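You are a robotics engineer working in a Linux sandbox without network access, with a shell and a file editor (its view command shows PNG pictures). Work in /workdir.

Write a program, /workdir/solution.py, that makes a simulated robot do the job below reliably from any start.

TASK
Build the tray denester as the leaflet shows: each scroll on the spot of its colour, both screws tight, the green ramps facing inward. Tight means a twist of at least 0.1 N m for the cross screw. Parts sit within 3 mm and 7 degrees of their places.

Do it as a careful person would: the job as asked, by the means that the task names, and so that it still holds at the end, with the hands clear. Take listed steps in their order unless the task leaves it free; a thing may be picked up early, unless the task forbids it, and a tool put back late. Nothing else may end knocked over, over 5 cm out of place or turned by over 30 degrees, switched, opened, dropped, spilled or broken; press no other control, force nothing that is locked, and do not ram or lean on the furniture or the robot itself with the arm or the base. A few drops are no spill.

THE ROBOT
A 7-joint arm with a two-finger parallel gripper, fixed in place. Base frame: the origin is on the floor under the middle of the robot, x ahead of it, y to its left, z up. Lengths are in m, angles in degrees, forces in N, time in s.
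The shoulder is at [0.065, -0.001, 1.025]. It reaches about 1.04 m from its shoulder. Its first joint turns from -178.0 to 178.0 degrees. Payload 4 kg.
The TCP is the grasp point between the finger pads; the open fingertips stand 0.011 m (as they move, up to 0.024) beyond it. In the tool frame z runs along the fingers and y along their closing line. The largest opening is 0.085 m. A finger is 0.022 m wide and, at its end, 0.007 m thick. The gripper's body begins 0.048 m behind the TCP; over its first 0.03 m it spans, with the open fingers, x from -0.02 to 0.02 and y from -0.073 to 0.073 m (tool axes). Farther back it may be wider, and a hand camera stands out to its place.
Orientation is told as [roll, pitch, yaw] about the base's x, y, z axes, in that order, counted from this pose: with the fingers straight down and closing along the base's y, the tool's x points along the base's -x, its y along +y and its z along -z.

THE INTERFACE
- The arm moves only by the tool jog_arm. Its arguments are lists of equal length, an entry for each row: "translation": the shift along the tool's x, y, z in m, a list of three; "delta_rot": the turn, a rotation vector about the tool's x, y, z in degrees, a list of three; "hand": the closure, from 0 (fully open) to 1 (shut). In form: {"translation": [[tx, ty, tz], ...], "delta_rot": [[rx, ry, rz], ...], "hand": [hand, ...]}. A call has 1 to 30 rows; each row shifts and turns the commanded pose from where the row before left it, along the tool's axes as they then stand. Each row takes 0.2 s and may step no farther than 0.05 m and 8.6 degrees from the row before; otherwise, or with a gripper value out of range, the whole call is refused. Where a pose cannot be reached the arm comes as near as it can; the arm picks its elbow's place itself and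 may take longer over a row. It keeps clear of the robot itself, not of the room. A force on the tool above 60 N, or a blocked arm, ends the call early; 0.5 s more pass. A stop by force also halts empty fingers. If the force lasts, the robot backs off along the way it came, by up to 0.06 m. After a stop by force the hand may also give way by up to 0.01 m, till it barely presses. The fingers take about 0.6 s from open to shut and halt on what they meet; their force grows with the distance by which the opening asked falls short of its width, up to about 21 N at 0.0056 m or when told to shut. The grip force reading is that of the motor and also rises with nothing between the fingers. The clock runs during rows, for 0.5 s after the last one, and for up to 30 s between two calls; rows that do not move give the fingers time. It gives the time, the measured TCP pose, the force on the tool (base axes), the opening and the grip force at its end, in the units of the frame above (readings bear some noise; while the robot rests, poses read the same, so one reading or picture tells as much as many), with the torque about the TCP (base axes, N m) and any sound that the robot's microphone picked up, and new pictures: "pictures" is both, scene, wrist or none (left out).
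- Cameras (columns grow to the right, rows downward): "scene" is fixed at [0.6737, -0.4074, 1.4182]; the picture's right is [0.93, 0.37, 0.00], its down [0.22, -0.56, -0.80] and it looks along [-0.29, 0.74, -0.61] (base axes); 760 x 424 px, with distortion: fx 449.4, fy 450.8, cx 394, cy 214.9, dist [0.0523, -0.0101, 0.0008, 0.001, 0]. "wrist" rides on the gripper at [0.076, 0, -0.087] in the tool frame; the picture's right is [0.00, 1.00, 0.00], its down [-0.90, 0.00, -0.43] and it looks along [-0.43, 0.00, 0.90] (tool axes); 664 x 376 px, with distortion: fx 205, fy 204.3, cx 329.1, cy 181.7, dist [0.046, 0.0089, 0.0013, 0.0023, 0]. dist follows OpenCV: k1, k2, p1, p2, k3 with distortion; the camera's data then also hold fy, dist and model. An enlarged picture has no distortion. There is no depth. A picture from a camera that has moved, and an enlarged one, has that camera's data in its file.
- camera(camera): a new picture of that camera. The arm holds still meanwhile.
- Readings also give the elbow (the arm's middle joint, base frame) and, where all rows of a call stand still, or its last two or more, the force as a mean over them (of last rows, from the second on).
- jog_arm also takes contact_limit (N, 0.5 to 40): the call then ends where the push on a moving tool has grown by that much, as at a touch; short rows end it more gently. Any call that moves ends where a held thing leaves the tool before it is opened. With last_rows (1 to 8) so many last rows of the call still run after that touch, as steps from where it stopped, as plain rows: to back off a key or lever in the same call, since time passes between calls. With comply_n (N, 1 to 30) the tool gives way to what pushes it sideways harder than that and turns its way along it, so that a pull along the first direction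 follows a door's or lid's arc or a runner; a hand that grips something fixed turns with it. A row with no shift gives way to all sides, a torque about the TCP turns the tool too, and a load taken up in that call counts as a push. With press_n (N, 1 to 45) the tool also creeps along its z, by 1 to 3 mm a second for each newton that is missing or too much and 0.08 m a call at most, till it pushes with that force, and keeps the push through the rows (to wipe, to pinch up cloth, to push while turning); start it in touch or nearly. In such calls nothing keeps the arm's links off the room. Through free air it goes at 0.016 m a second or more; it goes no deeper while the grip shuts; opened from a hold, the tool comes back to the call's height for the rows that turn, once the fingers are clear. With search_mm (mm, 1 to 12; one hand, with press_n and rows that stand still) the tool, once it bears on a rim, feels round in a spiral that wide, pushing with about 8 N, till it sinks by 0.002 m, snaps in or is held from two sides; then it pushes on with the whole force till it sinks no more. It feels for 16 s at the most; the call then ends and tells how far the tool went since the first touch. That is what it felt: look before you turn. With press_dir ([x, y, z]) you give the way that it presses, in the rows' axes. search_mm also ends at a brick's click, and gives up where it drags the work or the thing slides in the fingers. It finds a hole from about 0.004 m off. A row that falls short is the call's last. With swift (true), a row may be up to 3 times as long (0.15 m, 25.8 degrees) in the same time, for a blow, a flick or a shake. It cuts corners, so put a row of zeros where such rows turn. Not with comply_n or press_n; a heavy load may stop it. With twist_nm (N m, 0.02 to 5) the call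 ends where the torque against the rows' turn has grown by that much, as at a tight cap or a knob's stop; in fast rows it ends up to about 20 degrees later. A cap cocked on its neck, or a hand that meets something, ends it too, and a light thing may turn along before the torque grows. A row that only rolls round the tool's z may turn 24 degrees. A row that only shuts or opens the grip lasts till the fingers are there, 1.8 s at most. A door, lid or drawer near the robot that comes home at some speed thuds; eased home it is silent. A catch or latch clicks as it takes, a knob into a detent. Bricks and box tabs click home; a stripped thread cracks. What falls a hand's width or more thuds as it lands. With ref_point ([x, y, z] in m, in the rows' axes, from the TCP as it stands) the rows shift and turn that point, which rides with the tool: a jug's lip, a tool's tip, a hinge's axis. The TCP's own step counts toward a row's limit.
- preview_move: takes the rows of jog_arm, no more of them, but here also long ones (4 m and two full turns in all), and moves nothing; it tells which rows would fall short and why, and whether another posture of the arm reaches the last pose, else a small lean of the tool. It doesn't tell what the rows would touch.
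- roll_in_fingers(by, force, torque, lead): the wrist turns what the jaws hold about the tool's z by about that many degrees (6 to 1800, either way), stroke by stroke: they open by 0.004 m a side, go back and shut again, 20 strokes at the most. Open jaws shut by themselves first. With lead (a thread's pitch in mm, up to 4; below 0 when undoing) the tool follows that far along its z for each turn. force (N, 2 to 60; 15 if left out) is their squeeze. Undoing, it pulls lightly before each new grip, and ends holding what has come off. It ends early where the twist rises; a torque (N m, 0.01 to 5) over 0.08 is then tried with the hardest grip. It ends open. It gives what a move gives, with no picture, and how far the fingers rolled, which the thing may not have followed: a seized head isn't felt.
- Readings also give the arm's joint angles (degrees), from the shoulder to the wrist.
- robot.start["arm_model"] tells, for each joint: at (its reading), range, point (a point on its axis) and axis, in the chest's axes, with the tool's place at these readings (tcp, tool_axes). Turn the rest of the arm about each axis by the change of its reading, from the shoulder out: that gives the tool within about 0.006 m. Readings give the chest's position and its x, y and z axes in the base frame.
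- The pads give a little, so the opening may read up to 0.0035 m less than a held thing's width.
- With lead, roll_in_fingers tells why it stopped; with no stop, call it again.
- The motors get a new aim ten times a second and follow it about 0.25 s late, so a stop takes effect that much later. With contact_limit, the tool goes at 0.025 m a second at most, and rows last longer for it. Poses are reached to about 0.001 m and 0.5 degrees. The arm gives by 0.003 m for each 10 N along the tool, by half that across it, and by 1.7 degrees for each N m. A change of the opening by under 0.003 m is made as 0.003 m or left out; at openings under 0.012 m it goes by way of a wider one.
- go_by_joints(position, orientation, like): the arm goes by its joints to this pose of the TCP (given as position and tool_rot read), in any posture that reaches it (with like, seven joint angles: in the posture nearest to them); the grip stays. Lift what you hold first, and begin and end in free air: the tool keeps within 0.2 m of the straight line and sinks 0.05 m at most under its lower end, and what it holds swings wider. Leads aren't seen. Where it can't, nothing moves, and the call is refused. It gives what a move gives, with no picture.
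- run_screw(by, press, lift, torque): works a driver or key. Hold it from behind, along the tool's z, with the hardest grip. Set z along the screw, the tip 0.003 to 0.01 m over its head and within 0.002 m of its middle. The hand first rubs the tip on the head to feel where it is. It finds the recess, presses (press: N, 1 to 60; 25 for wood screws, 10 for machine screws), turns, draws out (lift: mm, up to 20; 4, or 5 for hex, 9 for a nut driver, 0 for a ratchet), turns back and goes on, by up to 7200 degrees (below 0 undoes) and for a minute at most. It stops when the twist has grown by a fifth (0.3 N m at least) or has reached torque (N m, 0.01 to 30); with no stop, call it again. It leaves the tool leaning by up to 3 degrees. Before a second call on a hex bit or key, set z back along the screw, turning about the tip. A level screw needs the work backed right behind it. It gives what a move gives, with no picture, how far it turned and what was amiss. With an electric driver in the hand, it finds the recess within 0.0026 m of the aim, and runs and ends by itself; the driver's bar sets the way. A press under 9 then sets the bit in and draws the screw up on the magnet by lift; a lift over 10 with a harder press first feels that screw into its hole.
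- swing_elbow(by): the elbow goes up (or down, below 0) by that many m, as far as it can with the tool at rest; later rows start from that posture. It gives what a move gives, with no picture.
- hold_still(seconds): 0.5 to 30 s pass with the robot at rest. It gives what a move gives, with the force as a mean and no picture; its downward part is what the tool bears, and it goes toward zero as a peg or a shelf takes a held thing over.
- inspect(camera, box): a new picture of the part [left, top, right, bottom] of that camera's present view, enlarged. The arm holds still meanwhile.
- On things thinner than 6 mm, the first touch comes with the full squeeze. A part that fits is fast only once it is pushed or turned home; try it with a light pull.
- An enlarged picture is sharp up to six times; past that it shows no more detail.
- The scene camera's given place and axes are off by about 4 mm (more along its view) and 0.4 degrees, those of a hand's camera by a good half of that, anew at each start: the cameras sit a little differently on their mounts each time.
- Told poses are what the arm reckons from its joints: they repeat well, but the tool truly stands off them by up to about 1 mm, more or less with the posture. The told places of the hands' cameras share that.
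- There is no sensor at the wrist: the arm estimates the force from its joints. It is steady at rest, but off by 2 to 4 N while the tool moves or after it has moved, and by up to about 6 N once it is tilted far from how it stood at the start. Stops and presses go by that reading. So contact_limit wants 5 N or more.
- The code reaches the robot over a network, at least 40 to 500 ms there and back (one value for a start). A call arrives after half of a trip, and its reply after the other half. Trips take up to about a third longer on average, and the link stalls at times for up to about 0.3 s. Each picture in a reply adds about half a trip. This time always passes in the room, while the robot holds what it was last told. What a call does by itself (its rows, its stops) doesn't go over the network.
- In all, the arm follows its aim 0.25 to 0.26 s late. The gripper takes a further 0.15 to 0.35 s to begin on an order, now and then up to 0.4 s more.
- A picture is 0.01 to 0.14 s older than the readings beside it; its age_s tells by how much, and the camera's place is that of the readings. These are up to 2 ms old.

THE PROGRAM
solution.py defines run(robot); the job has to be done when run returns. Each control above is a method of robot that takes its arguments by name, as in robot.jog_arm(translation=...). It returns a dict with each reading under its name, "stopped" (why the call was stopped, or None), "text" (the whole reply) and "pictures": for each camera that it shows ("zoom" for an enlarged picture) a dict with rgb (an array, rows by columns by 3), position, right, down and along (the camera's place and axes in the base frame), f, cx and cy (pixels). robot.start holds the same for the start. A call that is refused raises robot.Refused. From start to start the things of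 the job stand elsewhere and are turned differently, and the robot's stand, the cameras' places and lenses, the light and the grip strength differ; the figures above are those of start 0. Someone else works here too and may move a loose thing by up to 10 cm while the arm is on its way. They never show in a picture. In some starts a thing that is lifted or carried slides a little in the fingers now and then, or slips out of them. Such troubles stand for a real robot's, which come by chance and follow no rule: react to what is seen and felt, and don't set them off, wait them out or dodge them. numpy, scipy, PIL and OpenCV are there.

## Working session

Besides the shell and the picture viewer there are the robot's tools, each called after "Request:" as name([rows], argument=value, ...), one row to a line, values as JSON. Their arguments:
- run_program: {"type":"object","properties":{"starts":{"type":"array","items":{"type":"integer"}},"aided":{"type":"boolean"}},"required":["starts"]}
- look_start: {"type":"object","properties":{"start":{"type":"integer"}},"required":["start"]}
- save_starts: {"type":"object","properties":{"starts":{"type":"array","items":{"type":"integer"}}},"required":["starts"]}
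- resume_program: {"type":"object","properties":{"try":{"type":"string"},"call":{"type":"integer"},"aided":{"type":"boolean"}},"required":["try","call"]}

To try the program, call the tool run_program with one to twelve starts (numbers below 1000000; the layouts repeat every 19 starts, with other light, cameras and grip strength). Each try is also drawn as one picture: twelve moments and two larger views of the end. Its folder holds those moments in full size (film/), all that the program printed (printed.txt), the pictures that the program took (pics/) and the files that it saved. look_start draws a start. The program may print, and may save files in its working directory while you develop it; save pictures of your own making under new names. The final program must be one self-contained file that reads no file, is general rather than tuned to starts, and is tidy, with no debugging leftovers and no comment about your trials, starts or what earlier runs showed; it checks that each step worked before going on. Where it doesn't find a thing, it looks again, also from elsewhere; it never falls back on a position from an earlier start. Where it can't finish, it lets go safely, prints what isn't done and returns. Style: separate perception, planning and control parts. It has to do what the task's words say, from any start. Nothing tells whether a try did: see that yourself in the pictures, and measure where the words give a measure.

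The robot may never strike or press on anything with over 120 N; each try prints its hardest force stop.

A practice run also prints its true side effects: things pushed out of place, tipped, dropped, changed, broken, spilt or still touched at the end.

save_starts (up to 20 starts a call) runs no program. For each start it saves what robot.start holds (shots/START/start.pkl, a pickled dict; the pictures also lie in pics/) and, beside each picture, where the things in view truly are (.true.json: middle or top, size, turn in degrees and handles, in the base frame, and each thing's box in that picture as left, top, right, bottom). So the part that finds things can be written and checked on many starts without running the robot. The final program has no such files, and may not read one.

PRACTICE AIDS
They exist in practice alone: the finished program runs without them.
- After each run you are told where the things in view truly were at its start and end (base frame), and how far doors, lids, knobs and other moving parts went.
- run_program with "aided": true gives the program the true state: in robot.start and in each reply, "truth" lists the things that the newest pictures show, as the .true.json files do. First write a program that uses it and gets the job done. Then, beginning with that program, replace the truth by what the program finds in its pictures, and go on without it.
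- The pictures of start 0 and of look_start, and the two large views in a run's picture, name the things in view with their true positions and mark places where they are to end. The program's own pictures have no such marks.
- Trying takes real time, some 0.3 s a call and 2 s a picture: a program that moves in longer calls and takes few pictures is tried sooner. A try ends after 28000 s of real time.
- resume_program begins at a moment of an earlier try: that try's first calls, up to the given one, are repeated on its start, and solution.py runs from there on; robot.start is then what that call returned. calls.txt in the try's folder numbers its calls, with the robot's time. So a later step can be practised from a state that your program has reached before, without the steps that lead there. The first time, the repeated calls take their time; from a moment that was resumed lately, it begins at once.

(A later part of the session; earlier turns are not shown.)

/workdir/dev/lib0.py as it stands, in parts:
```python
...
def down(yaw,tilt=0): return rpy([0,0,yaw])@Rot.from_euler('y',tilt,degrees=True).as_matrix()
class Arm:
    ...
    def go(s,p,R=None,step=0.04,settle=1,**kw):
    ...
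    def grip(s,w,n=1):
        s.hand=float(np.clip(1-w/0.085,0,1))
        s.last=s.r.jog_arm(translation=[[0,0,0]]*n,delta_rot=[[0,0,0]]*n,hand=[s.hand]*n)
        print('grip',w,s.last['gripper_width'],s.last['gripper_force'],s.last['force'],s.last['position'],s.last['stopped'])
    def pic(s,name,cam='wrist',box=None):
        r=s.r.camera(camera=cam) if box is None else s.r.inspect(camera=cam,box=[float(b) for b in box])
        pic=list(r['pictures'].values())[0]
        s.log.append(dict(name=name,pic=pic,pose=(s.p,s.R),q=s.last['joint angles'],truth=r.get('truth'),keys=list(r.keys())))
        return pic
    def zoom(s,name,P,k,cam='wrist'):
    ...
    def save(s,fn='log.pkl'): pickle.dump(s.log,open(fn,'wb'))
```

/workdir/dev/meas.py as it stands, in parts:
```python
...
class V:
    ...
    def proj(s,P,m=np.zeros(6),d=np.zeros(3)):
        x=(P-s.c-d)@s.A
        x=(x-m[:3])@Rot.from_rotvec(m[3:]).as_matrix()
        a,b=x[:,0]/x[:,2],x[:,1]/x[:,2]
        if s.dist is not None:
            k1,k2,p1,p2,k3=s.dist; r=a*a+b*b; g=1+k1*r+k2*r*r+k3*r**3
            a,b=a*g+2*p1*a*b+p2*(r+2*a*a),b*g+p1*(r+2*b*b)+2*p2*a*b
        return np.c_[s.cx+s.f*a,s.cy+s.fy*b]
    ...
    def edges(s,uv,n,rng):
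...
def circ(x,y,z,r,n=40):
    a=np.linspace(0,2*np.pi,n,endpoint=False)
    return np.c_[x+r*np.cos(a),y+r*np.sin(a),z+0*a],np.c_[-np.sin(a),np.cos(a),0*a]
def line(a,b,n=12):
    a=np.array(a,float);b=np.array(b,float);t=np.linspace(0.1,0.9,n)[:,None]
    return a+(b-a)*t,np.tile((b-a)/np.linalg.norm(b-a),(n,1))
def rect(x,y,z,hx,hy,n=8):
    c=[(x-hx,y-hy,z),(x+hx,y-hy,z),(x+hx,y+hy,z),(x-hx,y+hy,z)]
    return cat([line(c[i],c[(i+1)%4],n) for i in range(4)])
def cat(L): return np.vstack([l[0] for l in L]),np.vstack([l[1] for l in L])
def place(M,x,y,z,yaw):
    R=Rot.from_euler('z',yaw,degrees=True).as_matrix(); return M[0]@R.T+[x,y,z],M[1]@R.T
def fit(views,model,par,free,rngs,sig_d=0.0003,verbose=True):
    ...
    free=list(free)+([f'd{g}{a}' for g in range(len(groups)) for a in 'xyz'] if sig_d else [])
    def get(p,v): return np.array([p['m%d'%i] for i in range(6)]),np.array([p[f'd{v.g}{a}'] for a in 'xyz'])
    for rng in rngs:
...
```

View /tmp/m.png

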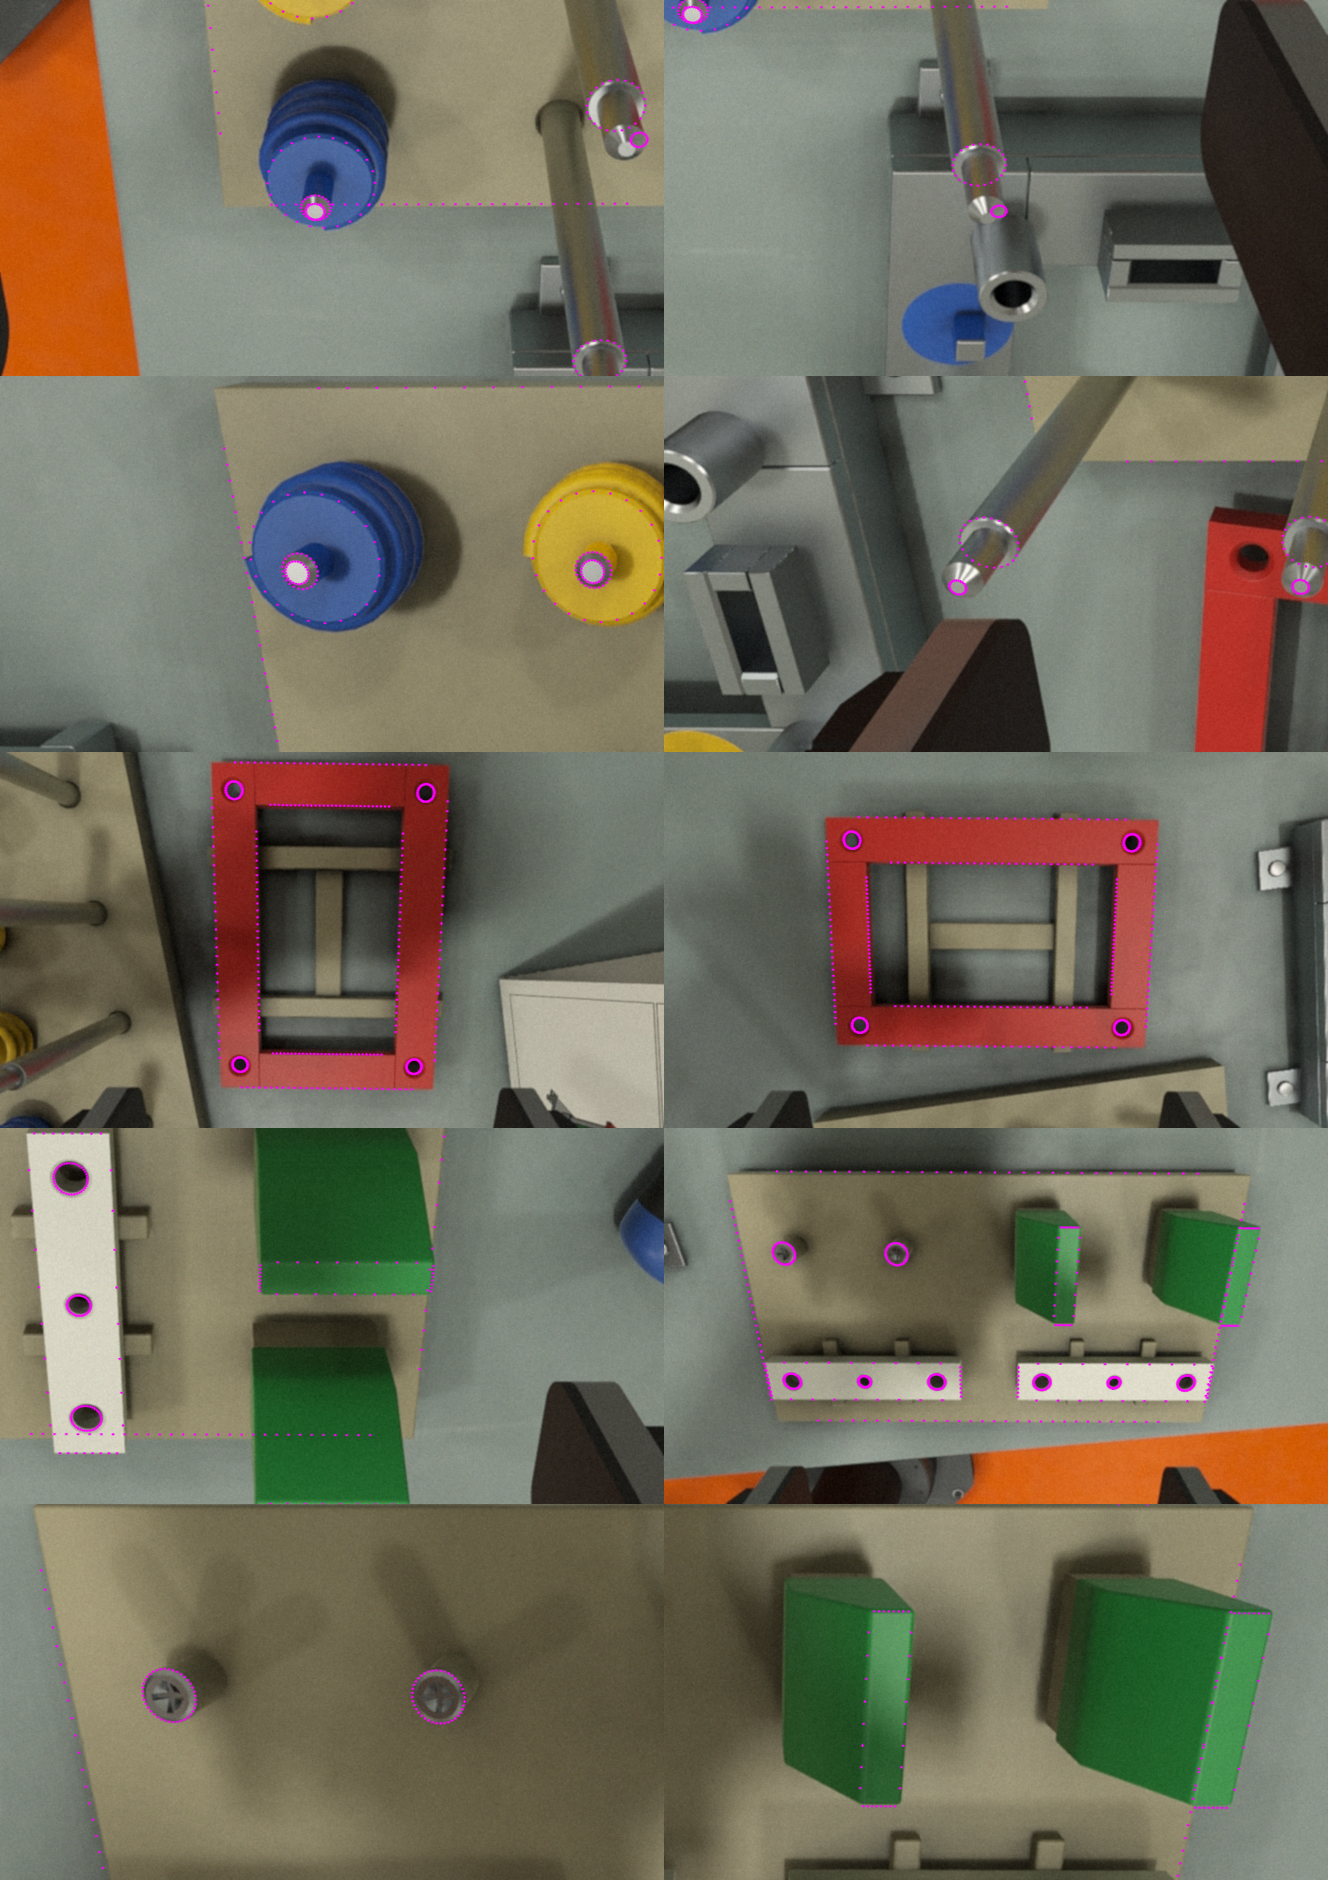

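```bash
cd /workdir; cat > /tmp/b4.py <<'EOF'
import sys; sys.path.insert(0,'/workdir/dev')
from meas import *
L=pickle.load(open('/workdir/runs/003_start0/log.pkl','rb'))
par=pickle.load(open('/tmp/par.pkl','rb'))
S=[(i,j) for i in(-1,1) for j in(-1,1)];U=[-1.5,-.5,.5,1.5]
vs=[V(e) for e in L if 'dist' not in e['pic']]
par={k:v for k,v in par.items() if k[0]!='d'}
par.update(ax=.2030,ay=.5609,ayaw=-44.82,bx=.6180,by=.1385,byaw=-51.3,fx=.3206,fy=.6815,fyaw=-53.68,su=.0652,az=.8058,bz=.775,bs=.068,bk=.0393,br=.00457,fz=.751,fa=.0809,fb=.0546,fr=.0047,pr=.0025,ux=.079,uy=.0533,uz=.0241,ur=.01064,px=.0394,py=.063,pz=.0112,ph=.00464,oz=.0337,orr=.0074)
def model(p):
    return {'base':place(cat([circ(i*p['sx'],j*p['sy'],0,p['r']) for i,j in S]+[circ(i*p['ux'],j*p['uy'],p['uz'],p['ur'],20) for i,j in S]+[rect(i*p['sx'],j*p['py'],p['pz'],p['ph'],p['ph'],4) for i,j in S]+[circ(0,j*p['py'],p['oz'],p['orr'],20) for j in(-1,1)]),p['x'],p['y'],p['z'],p['yaw']),
    'A':place(cat([circ(p['su']*k,-.035,0,p['pr'],24) for k in U]),p['ax'],p['ay'],p['az'],p['ayaw']),
    'B':place(cat([circ(i*p['bs']+k*p['bk'],-.0342,-0.0,p['br']) for i,k in S]+[line((i*p['bs']-.05,-.0342+k*.011,0),(i*p['bs']+.05,-.0342+k*.011,0)) for i,k in S]),p['bx'],p['by'],p['bz'],p['byaw']),
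    'F':place(cat([circ(i*p['fa'],j*p['fb'],0,p['fr'],24) for i,j in S]),p['fx'],p['fy'],p['fz'],p['fyaw'])}
groups={}
for v in vs: v.g=groups.setdefault(tuple(np.round(v.c,3)),len(groups))
print(len(groups))
for g in range(len(groups)):
    for a in 'xyzuvw': par[f'd{g}{a}']=0.
def get(p,v): return np.array([p['m%d'%i] for i in range(6)])+np.r_[0,0,0,[p[f'd{v.g}{a}'] for a in 'uvw']],np.array([p[f'd{v.g}{a}'] for a in 'xyz'])
free=list(par)
M=model(par);obs=[]
for v in vs:
    P,T=M[v.e['name']]
    uv=v.proj(P,*get(par,v)); t=v.proj(P+T*1e-4,*get(par,v))-uv; t/=np.linalg.norm(t,axis=1)[:,None]; n=np.c_[t[:,1],-t[:,0]]
    sc=v.f/np.linalg.norm(P.mean(0)-v.c)
    off,ok=v.edges(uv,n,max(2,int(.0008*sc))); obs.append((ok,(uv+n*off[:,None])[ok],n[ok],sc))
for prior in (0,1):
  def res(x):
    p=dict(par); p.update(zip(free,x)); M=model(p)
    r=np.concatenate([np.sum((v.proj(M[v.e['name']][0][ok],*get(p,v))-q)*n,1)/sc/1e-4 for v,(ok,q,n,sc) in zip(vs,obs)])
    r=np.sign(r)*np.sqrt(np.log1p(r**2))
    pr=[p[k]/(0.0004 if k[-1] in 'xyz' else 0.001)*3 for k in free if k[0]=='d']+[p['m%d'%i]/0.003*3 for i in range(6)]
    pr+=[prior*30*(p['su']-.066)/.0002,prior*30*(p['bs']-.069)/.0002,prior*10*(p['az']-.808)/.0005,prior*10*(p['bz']-.777)/.0005,prior*10*(p['fz']-.761)/.0005]
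    return np.r_[r,pr]
  o=least_squares(res,[par[k] for k in free],x_scale=[0.2 if 'yaw' in k else 0.001 for k in free],max_nfev=30)
  par.update(zip(free,o.x)); print(o.cost,np.median(abs(o.fun)))
  print({k:round(float(par[k])*(1 if 'yaw' in k else 1000),2) for k in free if k[0]!='d'})
  print(np.round([[par[f'd{g}{a}']*1000 for a in 'xyzuvw'] for g in range(len(groups))],2).tolist())
pickle.dump(par,open('/tmp/par4.pkl','wb'))
EOF
python3 /tmp/b4.py
```

```text
12
2250.074323619619 0.7557476733020692
{'x': 492.34, 'y': 433.97, 'z': 768.45, 'yaw': -45.22, 'sx': 39.29, 'sy': 66.01, 'r': 19.03, 'm0': 3.14, 'm1': -0.92, 'm2': 0.11, 'm3': -6.94, 'm4': 0.54, 'm5': -0.09, 'ax': 203.06, 'ay': 560.96, 'ayaw': -44.88, 'bx': 617.96, 'by': 137.97, 'byaw': -51.16, 'fx': 320.61, 'fy': 681.38, 'fyaw': -53.64, 'su': 65.08, 'az': 805.34, 'bz': 773.73, 'bs': 67.86, 'bk': 39.32, 'br': 4.47, 'fz': 746.09, 'fa': 81.75, 'fb': 55.2, 'fr': 4.86, 'pr': 2.51, 'ux': 78.86, 'uy': 53.21, 'uz': 23.92, 'ur': 10.63, 'px': -1031229254499.93, 'py': 62.84, 'pz': 11.17, 'ph': 4.65, 'oz': 33.58, 'orr': 7.39}
[[-0.07, 0.04, 0.3, -0.3, -0.06, -0.02], [-0.04, 0.01, -0.12, -0.54, -0.02, -0.03], [0.05, 0.0, 0.06, -0.0, 0.18, 0.1], [0.07, -0.05, -0.24, 0.09, 0.06, 0.01], [0.04, 0.0, -0.05, 0.08, 0.09, -0.06], [-0.04, -0.0, 0.05, 0.04, -0.19, -0.02], [-0.01, -0.02, -0.14, 0.02, -0.05, -0.19], [0.01, 0.02, 0.14, 0.04, 0.01, 0.19], [0.03, -0.02, 0.01, -0.02, -0.13, 0.29], [-0.02, -0.02, 0.22, -0.23, 0.1, 0.03], [-0.0, 0.0, 0.0, 0.0, -0.0, 0.0], [-0.02, 0.04, -0.23, 0.06, 0.06, -0.31]]
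2371.5250832805314 0.7790178447178192
{'x': 492.37, 'y': 434.09, 'z': 770.1, 'yaw': -45.23, 'sx': 40.04, 'sy': 67.27, 'r': 19.39, 'm0': 3.16, 'm1': 0.49, 'm2': -6.79, 'm3': -7.69, 'm4': 0.57, 'm5': 0.01, 'ax': 202.57, 'ay': 560.65, 'ayaw': -44.89, 'bx': 617.54, 'by': 137.69, 'byaw': -51.17, 'fx': 320.67, 'fy': 681.3, 'fyaw': -53.65, 'su': 66.0, 'az': 808.06, 'bz': 776.9, 'bs': 68.99, 'bk': 39.99, 'br': 4.55, 'fz': 761.0, 'fa': 79.72, 'fb': 53.83, 'fr': 4.74, 'pr': 2.55, 'ux': 80.38, 'uy': 54.24, 'uz': 24.34, 'ur': 10.83, 'px': -1869103023781.13, 'py': 64.05, 'pz': 11.36, 'ph': 4.74, 'oz': 34.17, 'orr': 7.53}
[[0.02, -0.1, 0.13, -0.33, -0.11, -0.05], [-0.34, 0.28, -0.13, 0.2, -0.1, -0.04], [0.09, -0.12, -0.07, 0.37, 0.25, 0.09], [0.24, -0.06, 0.08, 0.19, 0.19, 0.05], [0.03, -0.11, -0.26, 0.33, -0.0, -0.08], [-0.03, 0.11, -0.15, -0.03, -0.02, 0.04], [-0.05, -0.07, -0.13, -0.01, -0.18, -0.23], [0.05, 0.07, 0.13, 0.18, -0.02, 0.2], [0.12, -0.12, 0.11, -0.68, -0.03, 0.23], [-0.04, -0.03, 0.63, -0.57, 0.08, -0.01], [0.0, -0.0, -0.0, -0.0, 0.0, 0.0], [-0.08, 0.16, -0.02, -0.49, -0.0, -0.19]]
```

```bash
cd /workdir; cat dev/lib0.py > solution.py; cat >> solution.py <<'EOF'
def run(robot):
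    a=Arm(robot)
    def jog(T,D=None,**k):
        D=D or [[0,0,0]]*len(T)
        a.last=robot.jog_arm(translation=T,delta_rot=D,hand=[a.hand]*len(T),**k); print(np.round(np.sum(T,0)*1000,1),len(T),np.round(a.p*1000,1),a.last['tool_rot'],a.last['force'],a.last['time'],a.last['stopped'])
    a.go([0.45,0.3,0.95],down(0),settle=0)
    Z=[0,0,0]
    for i in range(3): jog([Z])
    jog([Z]*5)
    for i in range(6): jog([[0.0003,0,0]])
    for i in range(4): jog([[0,0.0005,0]])
    for i in range(4): jog([[0,-0.0005,0]])
    for i in range(4): jog([[0,0,0.0005]])
    for i in range(3): jog([[0,0,0.01]]*3); jog([[0,0,-0.01]]*3)
    for i in range(2): jog([[0,0.04,0]]*3); jog([[0,-0.04,0]]*3)
    for i in range(2): jog([[0,0,0.01]]*3,contact_limit=8); jog([[0,0,-0.01]]*3)
    print(a.last['text'])
    a.go([0.45,0.3,0.95],down(21.5),settle=0)
    for w in (0.085,0.045,0.012):
        a.grip(w); a.zoom('hand',a.p+[0,0,0.07],3.5,'scene'); a.pic('hand'); a.pic('hand','wrist',[229,170,429,283])
    a.go([0.45,0.3,0.95],down(-68.5),settle=0)
    a.zoom('hand',a.p+[0,0,0.07],3.5,'scene')
    a.grip(.085)
    a.go([0.47,0.47,1.03],down(-43),settle=0)
    a.go([0.5,0.5,1.03],down(47,-15),settle=1)
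    a.pic('leaf')
    for x in (230,330,430):
        for y in (30,95,160): a.pic('leaf','wrist',[x-58,y-30,x+58,y+36])
    a.save()
EOF
```

```text
(no output)
```

Request:
run_program(starts=[0])

```text
start 0: the program ran to its end; ended at 80 s after 65 calls; force stops 0; side effects: none; picture: runs/004_start0/film.png
truly, at the start (base frame, m): blue scroll middle [0.107, 0.606, 0.784], turned -45.0 degrees; blue scroll middle [0.248, 0.467, 0.784], turned -45.0 degrees; yellow scroll middle [0.154, 0.56, 0.784], turned -45.0 degrees; yellow scroll middle [0.201, 0.513, 0.784], turned -45.0 degrees; guide rod middle [0.156, 0.656, 0.813], turned -45.0 degrees; guide rod middle [0.203, 0.61, 0.813], turned -45.0 degrees; guide rod middle [0.25, 0.563, 0.813], turned -45.0 degrees; guide rod middle [0.297, 0.517, 0.813], turned -45.0 degrees; bearing bar middle [0.547, 0.17, 0.772], turned -51.0 degrees; end guide middle [0.66, 0.141, 0.795], turned -51.0 degrees; bearing bar middle [0.634, 0.063, 0.772], turned -51.0 degrees; end guide middle [0.704, 0.087, 0.795], turned -51.0 degrees; top frame middle [0.32, 0.682, 0.757], turned -53.0 degrees; cross screw middle [0.581, 0.238, 0.771], turned -51.0 degrees; cross screw middle [0.616, 0.196, 0.771], turned -51.0 degrees; parts board middle [0.202, 0.561, 0.75], turned -45.0 degrees
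truly, at the end (base frame, m): blue scroll middle [0.107, 0.606, 0.784], turned -45.0 degrees; blue scroll middle [0.248, 0.467, 0.784], turned -45.0 degrees; yellow scroll middle [0.154, 0.56, 0.784], turned -45.0 degrees; yellow scroll middle [0.201, 0.513, 0.784], turned -45.0 degrees; guide rod middle [0.156, 0.656, 0.813], turned -45.0 degrees; guide rod middle [0.203, 0.61, 0.813], turned -45.0 degrees; guide rod middle [0.25, 0.563, 0.813], turned -45.0 degrees; guide rod middle [0.297, 0.517, 0.813], turned -45.0 degrees; bearing bar middle [0.547, 0.17, 0.772], turned -51.0 degrees; end guide middle [0.66, 0.141, 0.795], turned -51.0 degrees; bearing bar middle [0.634, 0.063, 0.772], turned -51.0 degrees; end guide middle [0.704, 0.087, 0.795], turned -51.0 degrees; top frame middle [0.32, 0.682, 0.757], turned -53.0 degrees; cross screw middle [0.581, 0.238, 0.771], turned -51.0 degrees; cross screw middle [0.616, 0.196, 0.771], turned -51.0 degrees; leaflet middle [0.642, 0.652, 0.873], turned -43.0 degrees
, 0.0] [-1.2, 0.9, 1.9] 27.0 None
[ 0.  0. 30.] 3 [448.2 300.2 917.6] [0.0, 0.0, 0.0] [1.5, 0.2, 2.8] 28.4 None
[  0.   0. -30.] 3 [448.3 300.2 947.4] [0.1, 0.0, 0.0] [-0.1, 0.0, 0.9] 29.9 None
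[ 0.  0. 30.] 3 [447.9 300.  917.5] [0.0, 0.0, 0.0] [0.0, 2.1, 2.9] 31.4 None
[  0.   0. -30.] 3 [448.5 299.8 947.6] [0.1, 0.0, 0.0] [-1.7, 0.1, 0.2] 32.9 None
[ 0.  0. 30.] 3 [448.4 300.2 917.3] [0.0, 0.0, 0.0] [0.3, 1.0, 2.2] 34.3 None
[  0.   0. -30.] 3 [448.5 300.  948.3] [0.1, -0.1, 0.0] [1.0, 1.6, 0.7] 35.8 None
[  0. 120.   0.] 3 [448.7 419.  948.4] [0.0, 0.0, 0.0] [-1.0, 1.7, 0.6] 38.0 None
[   0. -120.    0.] 3 [448.  300.6 948. ] [0.0, 0.0, 0.0] [0.5, 1.4, 1.2] 40.2 None
[  0. 120.   0.] 3 [449.1 419.4 948.6] [0.0, 0.0, 0.0] [0.4, 0.0, 1.6] 42.4 None
[   0. -120.    0.] 3 [448.7 300.6 947.1] [0.0, 0.0, 0.0] [1.2, 0.2, 1.3] 44.6 None
[ 0.  0. 30.] 3 [448.8 300.6 917.5] [0.0, 0.0, 0.0] [0.8, 1.4, 1.5] 46.7 None
[  0.   0. -30.] 3 [448.4 300.6 947.5] [0.1, 0.0, 0.0] [0.5, 0.9, 0.5] 48.1 None
[ 0.  0. 30.] 3 [447.9 300.8 917.1] [0.0, 0.0, 0.0] [1.0, 0.3, 0.7] 50.2 None
[  0.   0. -30.] 3 [448.3 300.7 947.2] [0.1, 0.0, 0.0] [-1.0, 1.6, 1.3] 51.6 None
time: 51.6
position: [0.4483, 0.3007, 0.9472]
tool_rot: [0.1, 0.0, 0.0]
force: [-1.0, 1.6, 1.3]
wrist_torque: [-0.27, -0.02, -0.12]
gripper_width: 0.0853
gripper_force: 0.1
joint angles: [39.5, 29.4, 3.1, 86.0, -1.7, 64.6, 143.9]
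elbow: [0.2229, 0.127, 1.391]
joints allow a turn about the tool's z of: [360.0, -80.0]
chest position: [-0.0001, -0.0001, 1.0248]
chest axes: [[1.0, 0.0, 0.0], [0.0, 1.0, 0.0], [0.0, 0.0, 1.0]]
go [0.45 0.3  0.95] err [ 0.3 -0.6  0. ] rot [0.  0.  0.3] F [0.8, 1.3, 0.4] T [-0.34, 0.0, -0.12] None [36.6, 29.4, -1.1, 85.4, 0.6, 65.2, 164.0] t 53.1
grip 0.085 0.0853 0.1 [0.9, 1.5, 0.6] [0.4503, 0.2995, 0.9503] None
grip 0.045 0.0454 0.1 [0.9, 1.4, 0.5] [0.4503, 0.2995, 0.9503] None
grip 0.012 0.0122 0.1 [0.9, 1.5, 0.5] [0.4503, 0.2995, 0.9503] None
go [0.45 0.3  0.95] err [ 0.5 -0.6 -0.3] rot [ 0.02  0.22 -0.3 ] F [1.0, 0.4, 1.5] T [-0.19, 0.17, 0.07] None [50.5, 30.2, 21.0, 85.8, -11.5, 66.3, 83.8] t 65.6
grip 0.085 0.0853 0.0 [1.0, 0.4, 1.3] [0.4505, 0.2994, 0.95] None
go [0.47 0.47 1.03] err [-1.7  0.7 -0.3] rot [-0.28 -0.15  0.2 ] F [0.2, -0.4, -0.2] T [-0.02, -0.17, -0.04] None [53.2, 47.6, 13.8, 37.2, -9.9, 96.0, 92.3] t 69.9
go [0.5  0.5  1.03] err [ 0.9 -0.3  0.6] rot [ 0.28  0.   -0.25] F [-0.4, 1.6, 0.7] T [-0.42, -0.1, -0.13] None [45.7, 40.5, -6.8, 52.8, 5.5, 71.8, 175.4] t 74.2
```

```bash
cd /workdir; head -24 runs/004_start0/printed.txt; ls runs/004_start0/pics | grep png | tr '\n' ' '; cat > dev/mlog.py <<'EOF'
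import sys,pickle,cv2,numpy as np
# usage: mlog.py run cols idx...   (entries of log.pkl)
import glob
d=glob.glob(f'/workdir/runs/{sys.argv[1]}*')[0]
L=pickle.load(open(d+'/log.pkl','rb')); cols=int(sys.argv[2]); ims=[]
for i in sys.argv[3:]:
    im=np.ascontiguousarray(L[int(i)]['pic']['rgb'][...,::-1])
    if im.shape[1]>664: im=cv2.resize(im,(664,371),interpolation=cv2.INTER_AREA)
    im=cv2.copyMakeBorder(im,0,max(0,376-im.shape[0]),0,max(0,664-im.shape[1]),0)
    cv2.putText(im,i+' '+L[int(i)]['name'],(5,20),0,0.6,(255,0,255),2); ims.append(im[:376,:664])
while len(ims)%cols: ims.append(ims[0]*0)
cv2.imwrite('/tmp/m.png',np.vstack([np.hstack(ims[i:i+cols]) for i in range(0,len(ims),cols)]))
EOF
python3 dev/mlog.py 004 2 0 3 9 7 8 10
```

```text
go [0.45 0.3  0.95] err [ 0.3 -0.2 -0.5] rot [ 0.1  0.2 -0. ] F [-0.5, 0.7, 1.7] T [-0.2, -0.17, 0.03] None [39.9, 29.4, 4.2, 85.4, -2.5, 65.4, 144.8] t 2.7
[0 0 0] 1 [450.2 299.8 949.6] [0.0, 0.0, 0.0] [-0.4, 0.2, 1.9] 3.8 None
[0 0 0] 1 [450.2 299.8 949.5] [0.0, 0.0, 0.0] [-0.3, 0.3, 1.8] 4.8 None
[0 0 0] 1 [450.2 299.8 949.6] [0.0, 0.0, 0.0] [-0.3, 0.4, 1.8] 5.9 None
[0 0 0] 5 [450.2 299.8 949.6] [0.0, 0.0, 0.0] [-0.3, 0.3, 1.8] 7.8 None
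[0.3 0.  0. ] 1 [450.2 299.8 949.6] [0.0, 0.0, 0.0] [-0.4, 0.3, 1.8] 8.8 None
[0.3 0.  0. ] 1 [450.2 299.8 949.6] [0.0, 0.0, 0.0] [-0.2, 0.3, 1.7] 9.9 None
[0.3 0.  0. ] 1 [448.8 300.3 949.5] [0.0, 0.0, 0.0] [-0.5, 1.0, 2.0] 11.0 None
[0.3 0.  0. ] 1 [448.9 300.3 949.6] [0.0, 0.0, 0.0] [-0.4, 1.0, 2.0] 12.0 None
[0.3 0.  0. ] 1 [448.9 300.3 949.5] [0.0, 0.0, 0.0] [-0.5, 0.9, 2.0] 13.1 None
[0.3 0.  0. ] 1 [448.9 300.2 949.6] [0.0, 0.0, 0.0] [-0.5, 0.9, 2.0] 14.1 None
[0.  0.5 0. ] 1 [448.9 300.2 949.6] [0.0, 0.0, 0.0] [-0.4, 1.0, 2.1] 15.2 None
[0.  0.5 0. ] 1 [448.6 301.3 949.6] [0.0, 0.0, 0.0] [-0.6, 0.7, 1.1] 16.3 None
[0.  0.5 0. ] 1 [448.6 301.2 949.5] [0.0, 0.0, 0.0] [-0.6, 0.6, 1.2] 17.3 None
[0.  0.5 0. ] 1 [448.1 302.  949.8] [0.0, 0.0, 0.0] [-0.4, 0.7, 1.2] 18.4 None
[ 0.  -0.5  0. ] 1 [448.6 301.1 949.5] [0.0, 0.0, 0.0] [-0.2, 0.9, 1.5] 19.5 None
[ 0.  -0.5  0. ] 1 [448.6 301.2 949.8] [0.0, 0.0, 0.0] [-0.1, 1.0, 1.6] 20.6 None
[ 0.  -0.5  0. ] 1 [448.6 301.2 949.7] [0.0, 0.0, 0.0] [-0.1, 1.0, 1.5] 21.6 None
[ 0.  -0.5  0. ] 1 [448.7 300.1 949.4] [0.0, 0.0, 0.0] [-0.4, 1.2, 1.4] 22.7 None
[0.  0.  0.5] 1 [448.7 300.1 949.5] [0.0, 0.0, 0.0] [-0.3, 1.1, 1.3] 23.8 None
[0.  0.  0.5] 1 [448.8 300.1 948.8] [0.0, 0.0, 0.0] [-0.4, 0.8, 1.6] 24.8 None
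[0.  0.  0.5] 1 [448.8 300.1 948.9] [0.0, 0.0, 0.0] [-0.4, 0.7, 1.5] 25.9 None
[0.  0.  0.5] 1 [448.9 300.4 947.3] [0.0, 0.0, 0.0] [-1.2, 0.9, 1.9] 27.0 None
[ 0.  0. 30.] 3 [448.2 300.2 917.6] [0.0, 0.0, 0.0] [1.5, 0.2, 2.8] 28.4 None
000_scene.png 000_wrist.png 049_zoom.png 050_wrist.png 051_zoom.png 054_zoom.png 055_wrist.png 056_zoom.png 058_zoom.png 060_wrist.png 061_zoom.png 063_zoom.png 069_wrist.png 070_zoom.png 071_zoom.png 072_zoom.png 073_zoom.png 074_zoom.png 075_zoom.png 076_zoom.png 077_zoom.png 078_zoom.png 
```

View /tmp/m.png

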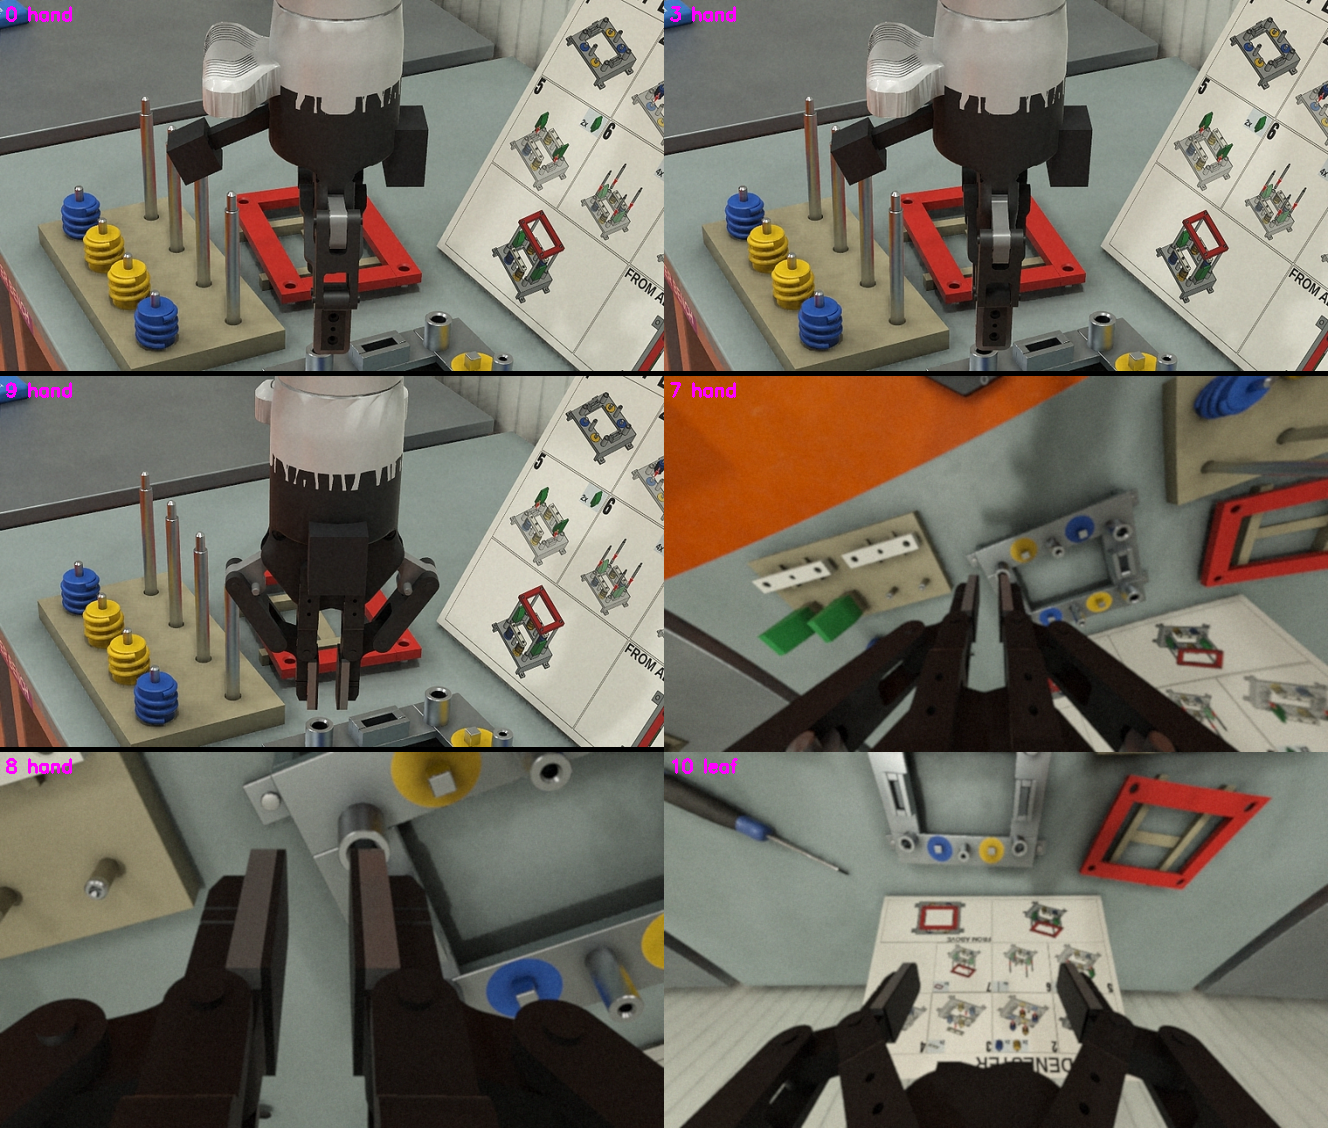

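```bash
cd /workdir; cat > dev/lib1.py <<'EOF'
class Arm2(Arm):
    def __init__(s,robot):
        super().__init__(robot); s.cp,s.cR=s.p,s.R
    def rows(s,p,R,step=0.04,ang=8):
        p0,Rs=s.cp,s.cR
        rv=Rot.from_matrix(Rs.T@R).as_rotvec()
        n=max(1,int(np.ceil(max(np.linalg.norm(p-p0)/step,np.degrees(np.linalg.norm(rv))/ang))))
        T=[];D=[]
        for i in range(n):
            Ri=Rs@Rot.from_rotvec(rv*i/n).as_matrix()
            T.append((Ri.T@(p-p0)/n).tolist()); D.append(np.degrees(rv/n).tolist())
        s.cp,s.cR=p,R
        return T,D
    def sync(s): s.cp,s.cR=s.p,s.R
    def go(s,p,R=None,step=0.04,settle=0,**kw):
        r=super().go(p,s.cR if R is None else R,step,settle,**kw)
        if r['stopped'] or 'press_n' in kw: s.sync()
        if 'sound' in r: print('   SOUND',r['sound'])
        return r
    def up(s,z,**k): return s.go([*s.cp[:2],z],**k)
    def tp(s,name):
        for t in s.log[-1]['truth'] or []:
            if name in t['name']: print('    ',t['name'],t['centre'],t['yaw'],t['tilt'],t['size'])
def fr(x,y,yaw):
    c,sn=np.cos(np.radians(yaw)),np.sin(np.radians(yaw))
    return lambda u,n,z:np.array([x+(c*u-sn*n)/1000,y+(sn*u+c*n)/1000,z])
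BASE=fr(.49237,.43409,-45.23);BY=-45.23
A=fr(.20257,.56065,-44.89);AY=-44.89
B=fr(.61754-.00063+.0006,.13769+.00078+.0005,-51.17);YB=-51.17
def pick(a,name,P,yaw,w,zs,close=0.0):
    a.go([P[0],P[1],zs],down(yaw)); a.grip(w); a.go(P+[0,0,.03]); a.go(P,step=.01,contact_limit=10); a.zoom(name+'_pre',a.p+[0,0,-.02],3)
    a.grip(close); a.up(P[2]+.03,step=.006); a.up(zs); a.zoom(name+'_held',a.p+[0,0,-.03],3); a.tp(name)
def put(a,name,P,yaw,w,zs,h=.025,lim=12):
    a.go([P[0],P[1],zs],down(yaw)); a.go(P+[0,0,h]);a.zoom(name+'_over',a.p+[0,0,-.03],3); a.go(P-[0,0,.004],step=.003,contact_limit=lim)
    print('   SEAT',np.round((a.p-P)*1000,1)); a.zoom(name+'_in',a.p+[0,0,-.03],3)
    if w is None: return
    a.grip(w); a.up(P[2]+.04,step=.01); a.up(zs);a.pic(name+'_done'); a.tp(name)
EOF
cat dev/lib0.py dev/lib1.py > solution.py; cat >> solution.py <<'EOF'
def run(robot):
    a=Arm2(robot); zs=.96
    a.up(1.0)
    for u,(x,y) in ((99,(40,64)),(33,(-40,64)),(-33,(40,-64)),(-99,(-40,-64))):
        pick(a,'scroll',A(u,-35,.760+.010+.0225),AY+35,.048,zs)
        a.go(A(u,-45,zs))
        put(a,'scroll',BASE(x,y,.770+.010+.0225),BY+35,.044,zs)
    for u,y in ((-68,64),(70,-64)):
        pick(a,'bar',B(u,-35,.7645+.0235),YB,.036,.9)
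        put(a,'bar',BASE(0,y,.804-.0025+.0235),BY,.032,.9)
    a.go(B(-99,35,.85),down(YB)); a.grip(.02)
    a.zoom('screw',B(-99,35,.775),6); a.zoom('screw',B(-99,35,.775),6,'scene')
    a.save()
EOF
```

```text
(no output)
```

Request:
run_program(starts=[0], aided=true)

```text
start 0: the program ran to its end; ended at 183 s after 117 calls; force stops 0; side effects: none; picture: runs/005_start0/film.png
truly, at the start (base frame, m): blue scroll middle [0.107, 0.606, 0.784], turned -45.0 degrees; blue scroll middle [0.248, 0.467, 0.784], turned -45.0 degrees; yellow scroll middle [0.154, 0.56, 0.784], turned -45.0 degrees; yellow scroll middle [0.201, 0.513, 0.784], turned -45.0 degrees; guide rod middle [0.156, 0.656, 0.813], turned -45.0 degrees; guide rod middle [0.203, 0.61, 0.813], turned -45.0 degrees; guide rod middle [0.25, 0.563, 0.813], turned -45.0 degrees; guide rod middle [0.297, 0.517, 0.813], turned -45.0 degrees; bearing bar middle [0.547, 0.17, 0.772], turned -51.0 degrees; end guide middle [0.66, 0.141, 0.795], turned -51.0 degrees; bearing bar middle [0.634, 0.063, 0.772], turned -51.0 degrees; end guide middle [0.704, 0.087, 0.795], turned -51.0 degrees; top frame middle [0.32, 0.682, 0.757], turned -53.0 degrees; cross screw middle [0.581, 0.238, 0.771], turned -51.0 degrees; cross screw middle [0.616, 0.196, 0.771], turned -51.0 degrees; parts board middle [0.202, 0.561, 0.75], turned -45.0 degrees
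truly, at the end (base frame, m): blue scroll middle [0.418, 0.417, 0.794], turned -44.0 degrees; yellow scroll middle [0.474, 0.361, 0.794], turned -45.0 degrees; guide rod middle [0.156, 0.656, 0.813], turned -45.0 degrees; guide rod middle [0.203, 0.61, 0.813], turned -45.0 degrees; guide rod middle [0.25, 0.563, 0.813], turned -45.0 degrees; guide rod middle [0.297, 0.517, 0.813], turned -45.0 degrees; end guide middle [0.66, 0.141, 0.795], turned -51.0 degrees; bearing bar middle [0.447, 0.39, 0.81], turned -45.0 degrees; end guide middle [0.704, 0.087, 0.795], turned -51.0 degrees; top frame middle [0.32, 0.682, 0.757], turned -53.0 degrees; cross screw middle [0.581, 0.238, 0.771], turned -51.0 degrees; cross screw middle [0.616, 0.196, 0.771], turned -51.0 degrees; parts board middle [0.617, 0.139, 0.758], turned -51.0 degrees; cross screwdriver middle [0.75, 0.273, 0.755], turned 100.0 degrees; leaflet middle [0.642, 0.652, 0.873], turned -43.0 degrees
38, 0.48, 0.81] -45.0 0 [0.106, 0.022, 0.01]
     bearing bar [0.634, 0.063, 0.772] -51.0 0 [0.106, 0.022, 0.01]
go [0.6341 0.0625 0.9   ] err [0.3 1.2 0.2] rot [ 0.2  -0.09  0.07] F [0.4, 1.5, 2.6] T [-0.29, -0.07, 0.1] None [11.6, 43.1, 10.8, 70.1, -8.2, 67.3, 128.4] t 152.6
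grip 0.036 0.0364 0.1 [0.4, 1.2, 2.3] [0.6347, 0.0628, 0.8999] None
go [0.6341 0.0625 0.818 ] err [0.4 0.2 0.5] rot [ 0.2  -0.09  0.07] F [0.6, 0.3, 1.5] T [-0.26, -0.11, -0.05] None [10.7, 48.7, 9.0, 75.3, -8.4, 56.5, 128.8] t 156.3
go [0.6341 0.0625 0.788 ] err [0.1 0.8 0.1] rot [ 0.2  -0.09  0.07] F [0.2, 0.7, 2.2] T [-0.18, -0.14, -0.1] None [10.4, 51.1, 8.3, 76.6, -8.4, 52.8, 128.8] t 158.4
grip 0.0 0.022 20.2 [0.2, 0.6, 2.4] [0.6345, 0.0633, 0.7884] None
go [0.6341 0.0625 0.818 ] err [-0.   0.8  0.7] rot [ 0.2  -0.09  0.07] F [1.3, 0.7, -0.3] T [-0.13, 0.14, -0.28] None [11.3, 48.7, 10.0, 75.5, -9.3, 56.5, 129.4] t 162.4
go [0.6341 0.0625 0.9   ] err [-0.4  1.   0.9] rot [0.08 0.06 0.07] F [0.2, 0.8, 0.4] T [-0.21, -0.07, -0.15] None [11.1, 43.1, 9.8, 70.0, -7.3, 67.5, 127.8] t 163.9
     bearing bar [0.538, 0.48, 0.81] -45.0 0 [0.106, 0.022, 0.01]
     bearing bar [0.634, 0.064, 0.884] -51.0 0 [0.106, 0.022, 0.01]
go [0.4469 0.389  0.9   ] err [0.3 0.6 0.3] rot [-0.07 -0.07 -0.07] F [0.5, 0.3, 0.0] T [-0.1, -0.07, -0.09] None [49.6, 39.4, 8.1, 77.2, -5.6, 63.8, 93.8] t 167.4
go [0.4469 0.389  0.85  ] err [-0.2  0.2  0.4] rot [ 0.14 -0.    0.03] F [0.7, 0.3, 1.6] T [-0.1, -0.01, -0.22] None [49.0, 42.8, 7.0, 80.9, -5.8, 56.6, 94.1] t 168.7
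go [0.4469 0.389  0.821 ] err [0.4 0.7 5.3] rot [ 0.14 -0.   -0.07] F [-0.6, -2.1, 10.1] T [-0.18, 0.08, -0.11] None [49.4, 44.8, 7.8, 82.0, -6.9, 53.6, 95.0] t 172.1
   SEAT [0.4 0.7 1.3]
grip 0.032 0.0324 0.1 [1.5, 0.2, 0.5] [0.4471, 0.3896, 0.8263] None
go [0.4469 0.389  0.865 ] err [-0.  -0.1  0.5] rot [ 0.14 -0.   -0.07] F [-0.6, 0.0, 0.3] T [-0.06, -0.31, -0.14] None [49.2, 41.6, 7.5, 80.0, -6.0, 58.7, 94.3] t 176.4
go [0.4469 0.389  0.9   ] err [-0.2  0.4  0.7] rot [ 0.14 -0.   -0.07] F [0.8, 0.4, 1.7] T [-0.09, 0.02, -0.02] None [49.1, 39.2, 7.3, 77.4, -5.3, 63.6, 93.7] t 177.5
     bearing bar [0.538, 0.48, 0.81] -45.0 0 [0.106, 0.022, 0.01]
     bearing bar [0.447, 0.39, 0.81] -45.0 0 [0.106, 0.022, 0.01]
go [0.5827 0.238  0.85  ] err [-0.3  0.1  0.5] rot [0.19 0.41 0.07] F [-0.5, 1.2, 0.3] T [-0.29, -0.1, 0.0] None [28.5, 46.1, 8.2, 74.0, -7.1, 60.8, 109.7] t 180.1
grip 0.02 0.0205 0.0 [0.1, 0.1, 0.0] [0.5826, 0.2386, 0.8508] None
```

```bash
cd /workdir; grep -E "SEAT|^grip 0.0 |SOUND" runs/005_start0/printed.txt; grep -B1 SEAT runs/005_start0/printed.txt | grep ^go | cut -c1-150; python3 dev/mlog.py 005 2 0 1 2 4 21 22 30 31
```

```text
grip 0.0 0.0353 21.1 [0.7, 0.9, 1.3] [0.2478, 0.4659, 0.7921] None
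   SEAT [-1.   0.6 -0.5]
grip 0.0 0.0353 20.8 [0.3, 2.2, 1.4] [0.201, 0.5125, 0.7929] None
   SEAT [-0.8  0.4  0.1]
grip 0.0 0.0353 20.2 [1.2, 0.8, 3.1] [0.154, 0.559, 0.7929] None
   SEAT [-0.5  0.6  0.2]
grip 0.0 0.0353 21.1 [1.3, 0.7, 3.0] [0.1071, 0.6054, 0.7933] None
   SEAT [-0.6  0.4  0.6]
grip 0.0 0.022 20.6 [-0.2, 0.7, 2.7] [0.5472, 0.1706, 0.7886] None
   SEAT [-0.1  0.6  1.6]
grip 0.0 0.022 20.2 [0.2, 0.6, 2.4] [0.6345, 0.0633, 0.7884] None
   SEAT [0.4 0.7 1.3]
go [0.566  0.4508 0.7985] err [-1.   0.6  3.5] rot [-0.08  0.12 -0.17] F [-1.9, 1.1, 5.9] T [-0.31, -0.19, 0.0] None [42.4, 64.2, 2.3, 43.6, -2.2, 72.
go [0.5096 0.5076 0.7985] err [-0.8  0.4  4.1] rot [ 0.13  0.18 -0.07] F [-1.6, 2.4, 8.6] T [-0.35, 0.1, -0.05] None [48.8, 64.2, 1.4, 43.5, -1.6, 72.
go [0.4751 0.3606 0.7985] err [-0.5  0.6  4.2] rot [-0.08  0.12  0.13] F [-1.0, 0.0, 9.5] T [-0.43, -0.04, -0.03] None [42.2, 46.9, 2.3, 82.5, -2.2, 5
go [0.4188 0.4174 0.7985] err [-0.6  0.4  4.6] rot [0.   0.   0.23] F [-0.1, -0.9, 11.5] T [-0.34, 0.29, 0.06] None [50.0, 46.9, 1.4, 82.4, -1.3, 50.7
go [0.5378 0.4792 0.821 ] err [-0.1  0.6  5.6] rot [ 0.    0.   -0.07] F [-1.3, -1.1, 9.0] T [-0.16, 0.06, 0.0] None [48.0, 62.6, 9.4, 42.7, -8.7, 75.
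go [0.4469 0.389  0.821 ] err [0.4 0.7 5.3] rot [ 0.14 -0.   -0.07] F [-0.6, -2.1, 10.1] T [-0.18, 0.08, -0.11] None [49.4, 44.8, 7.8, 82.0, -6.9, 53.
```

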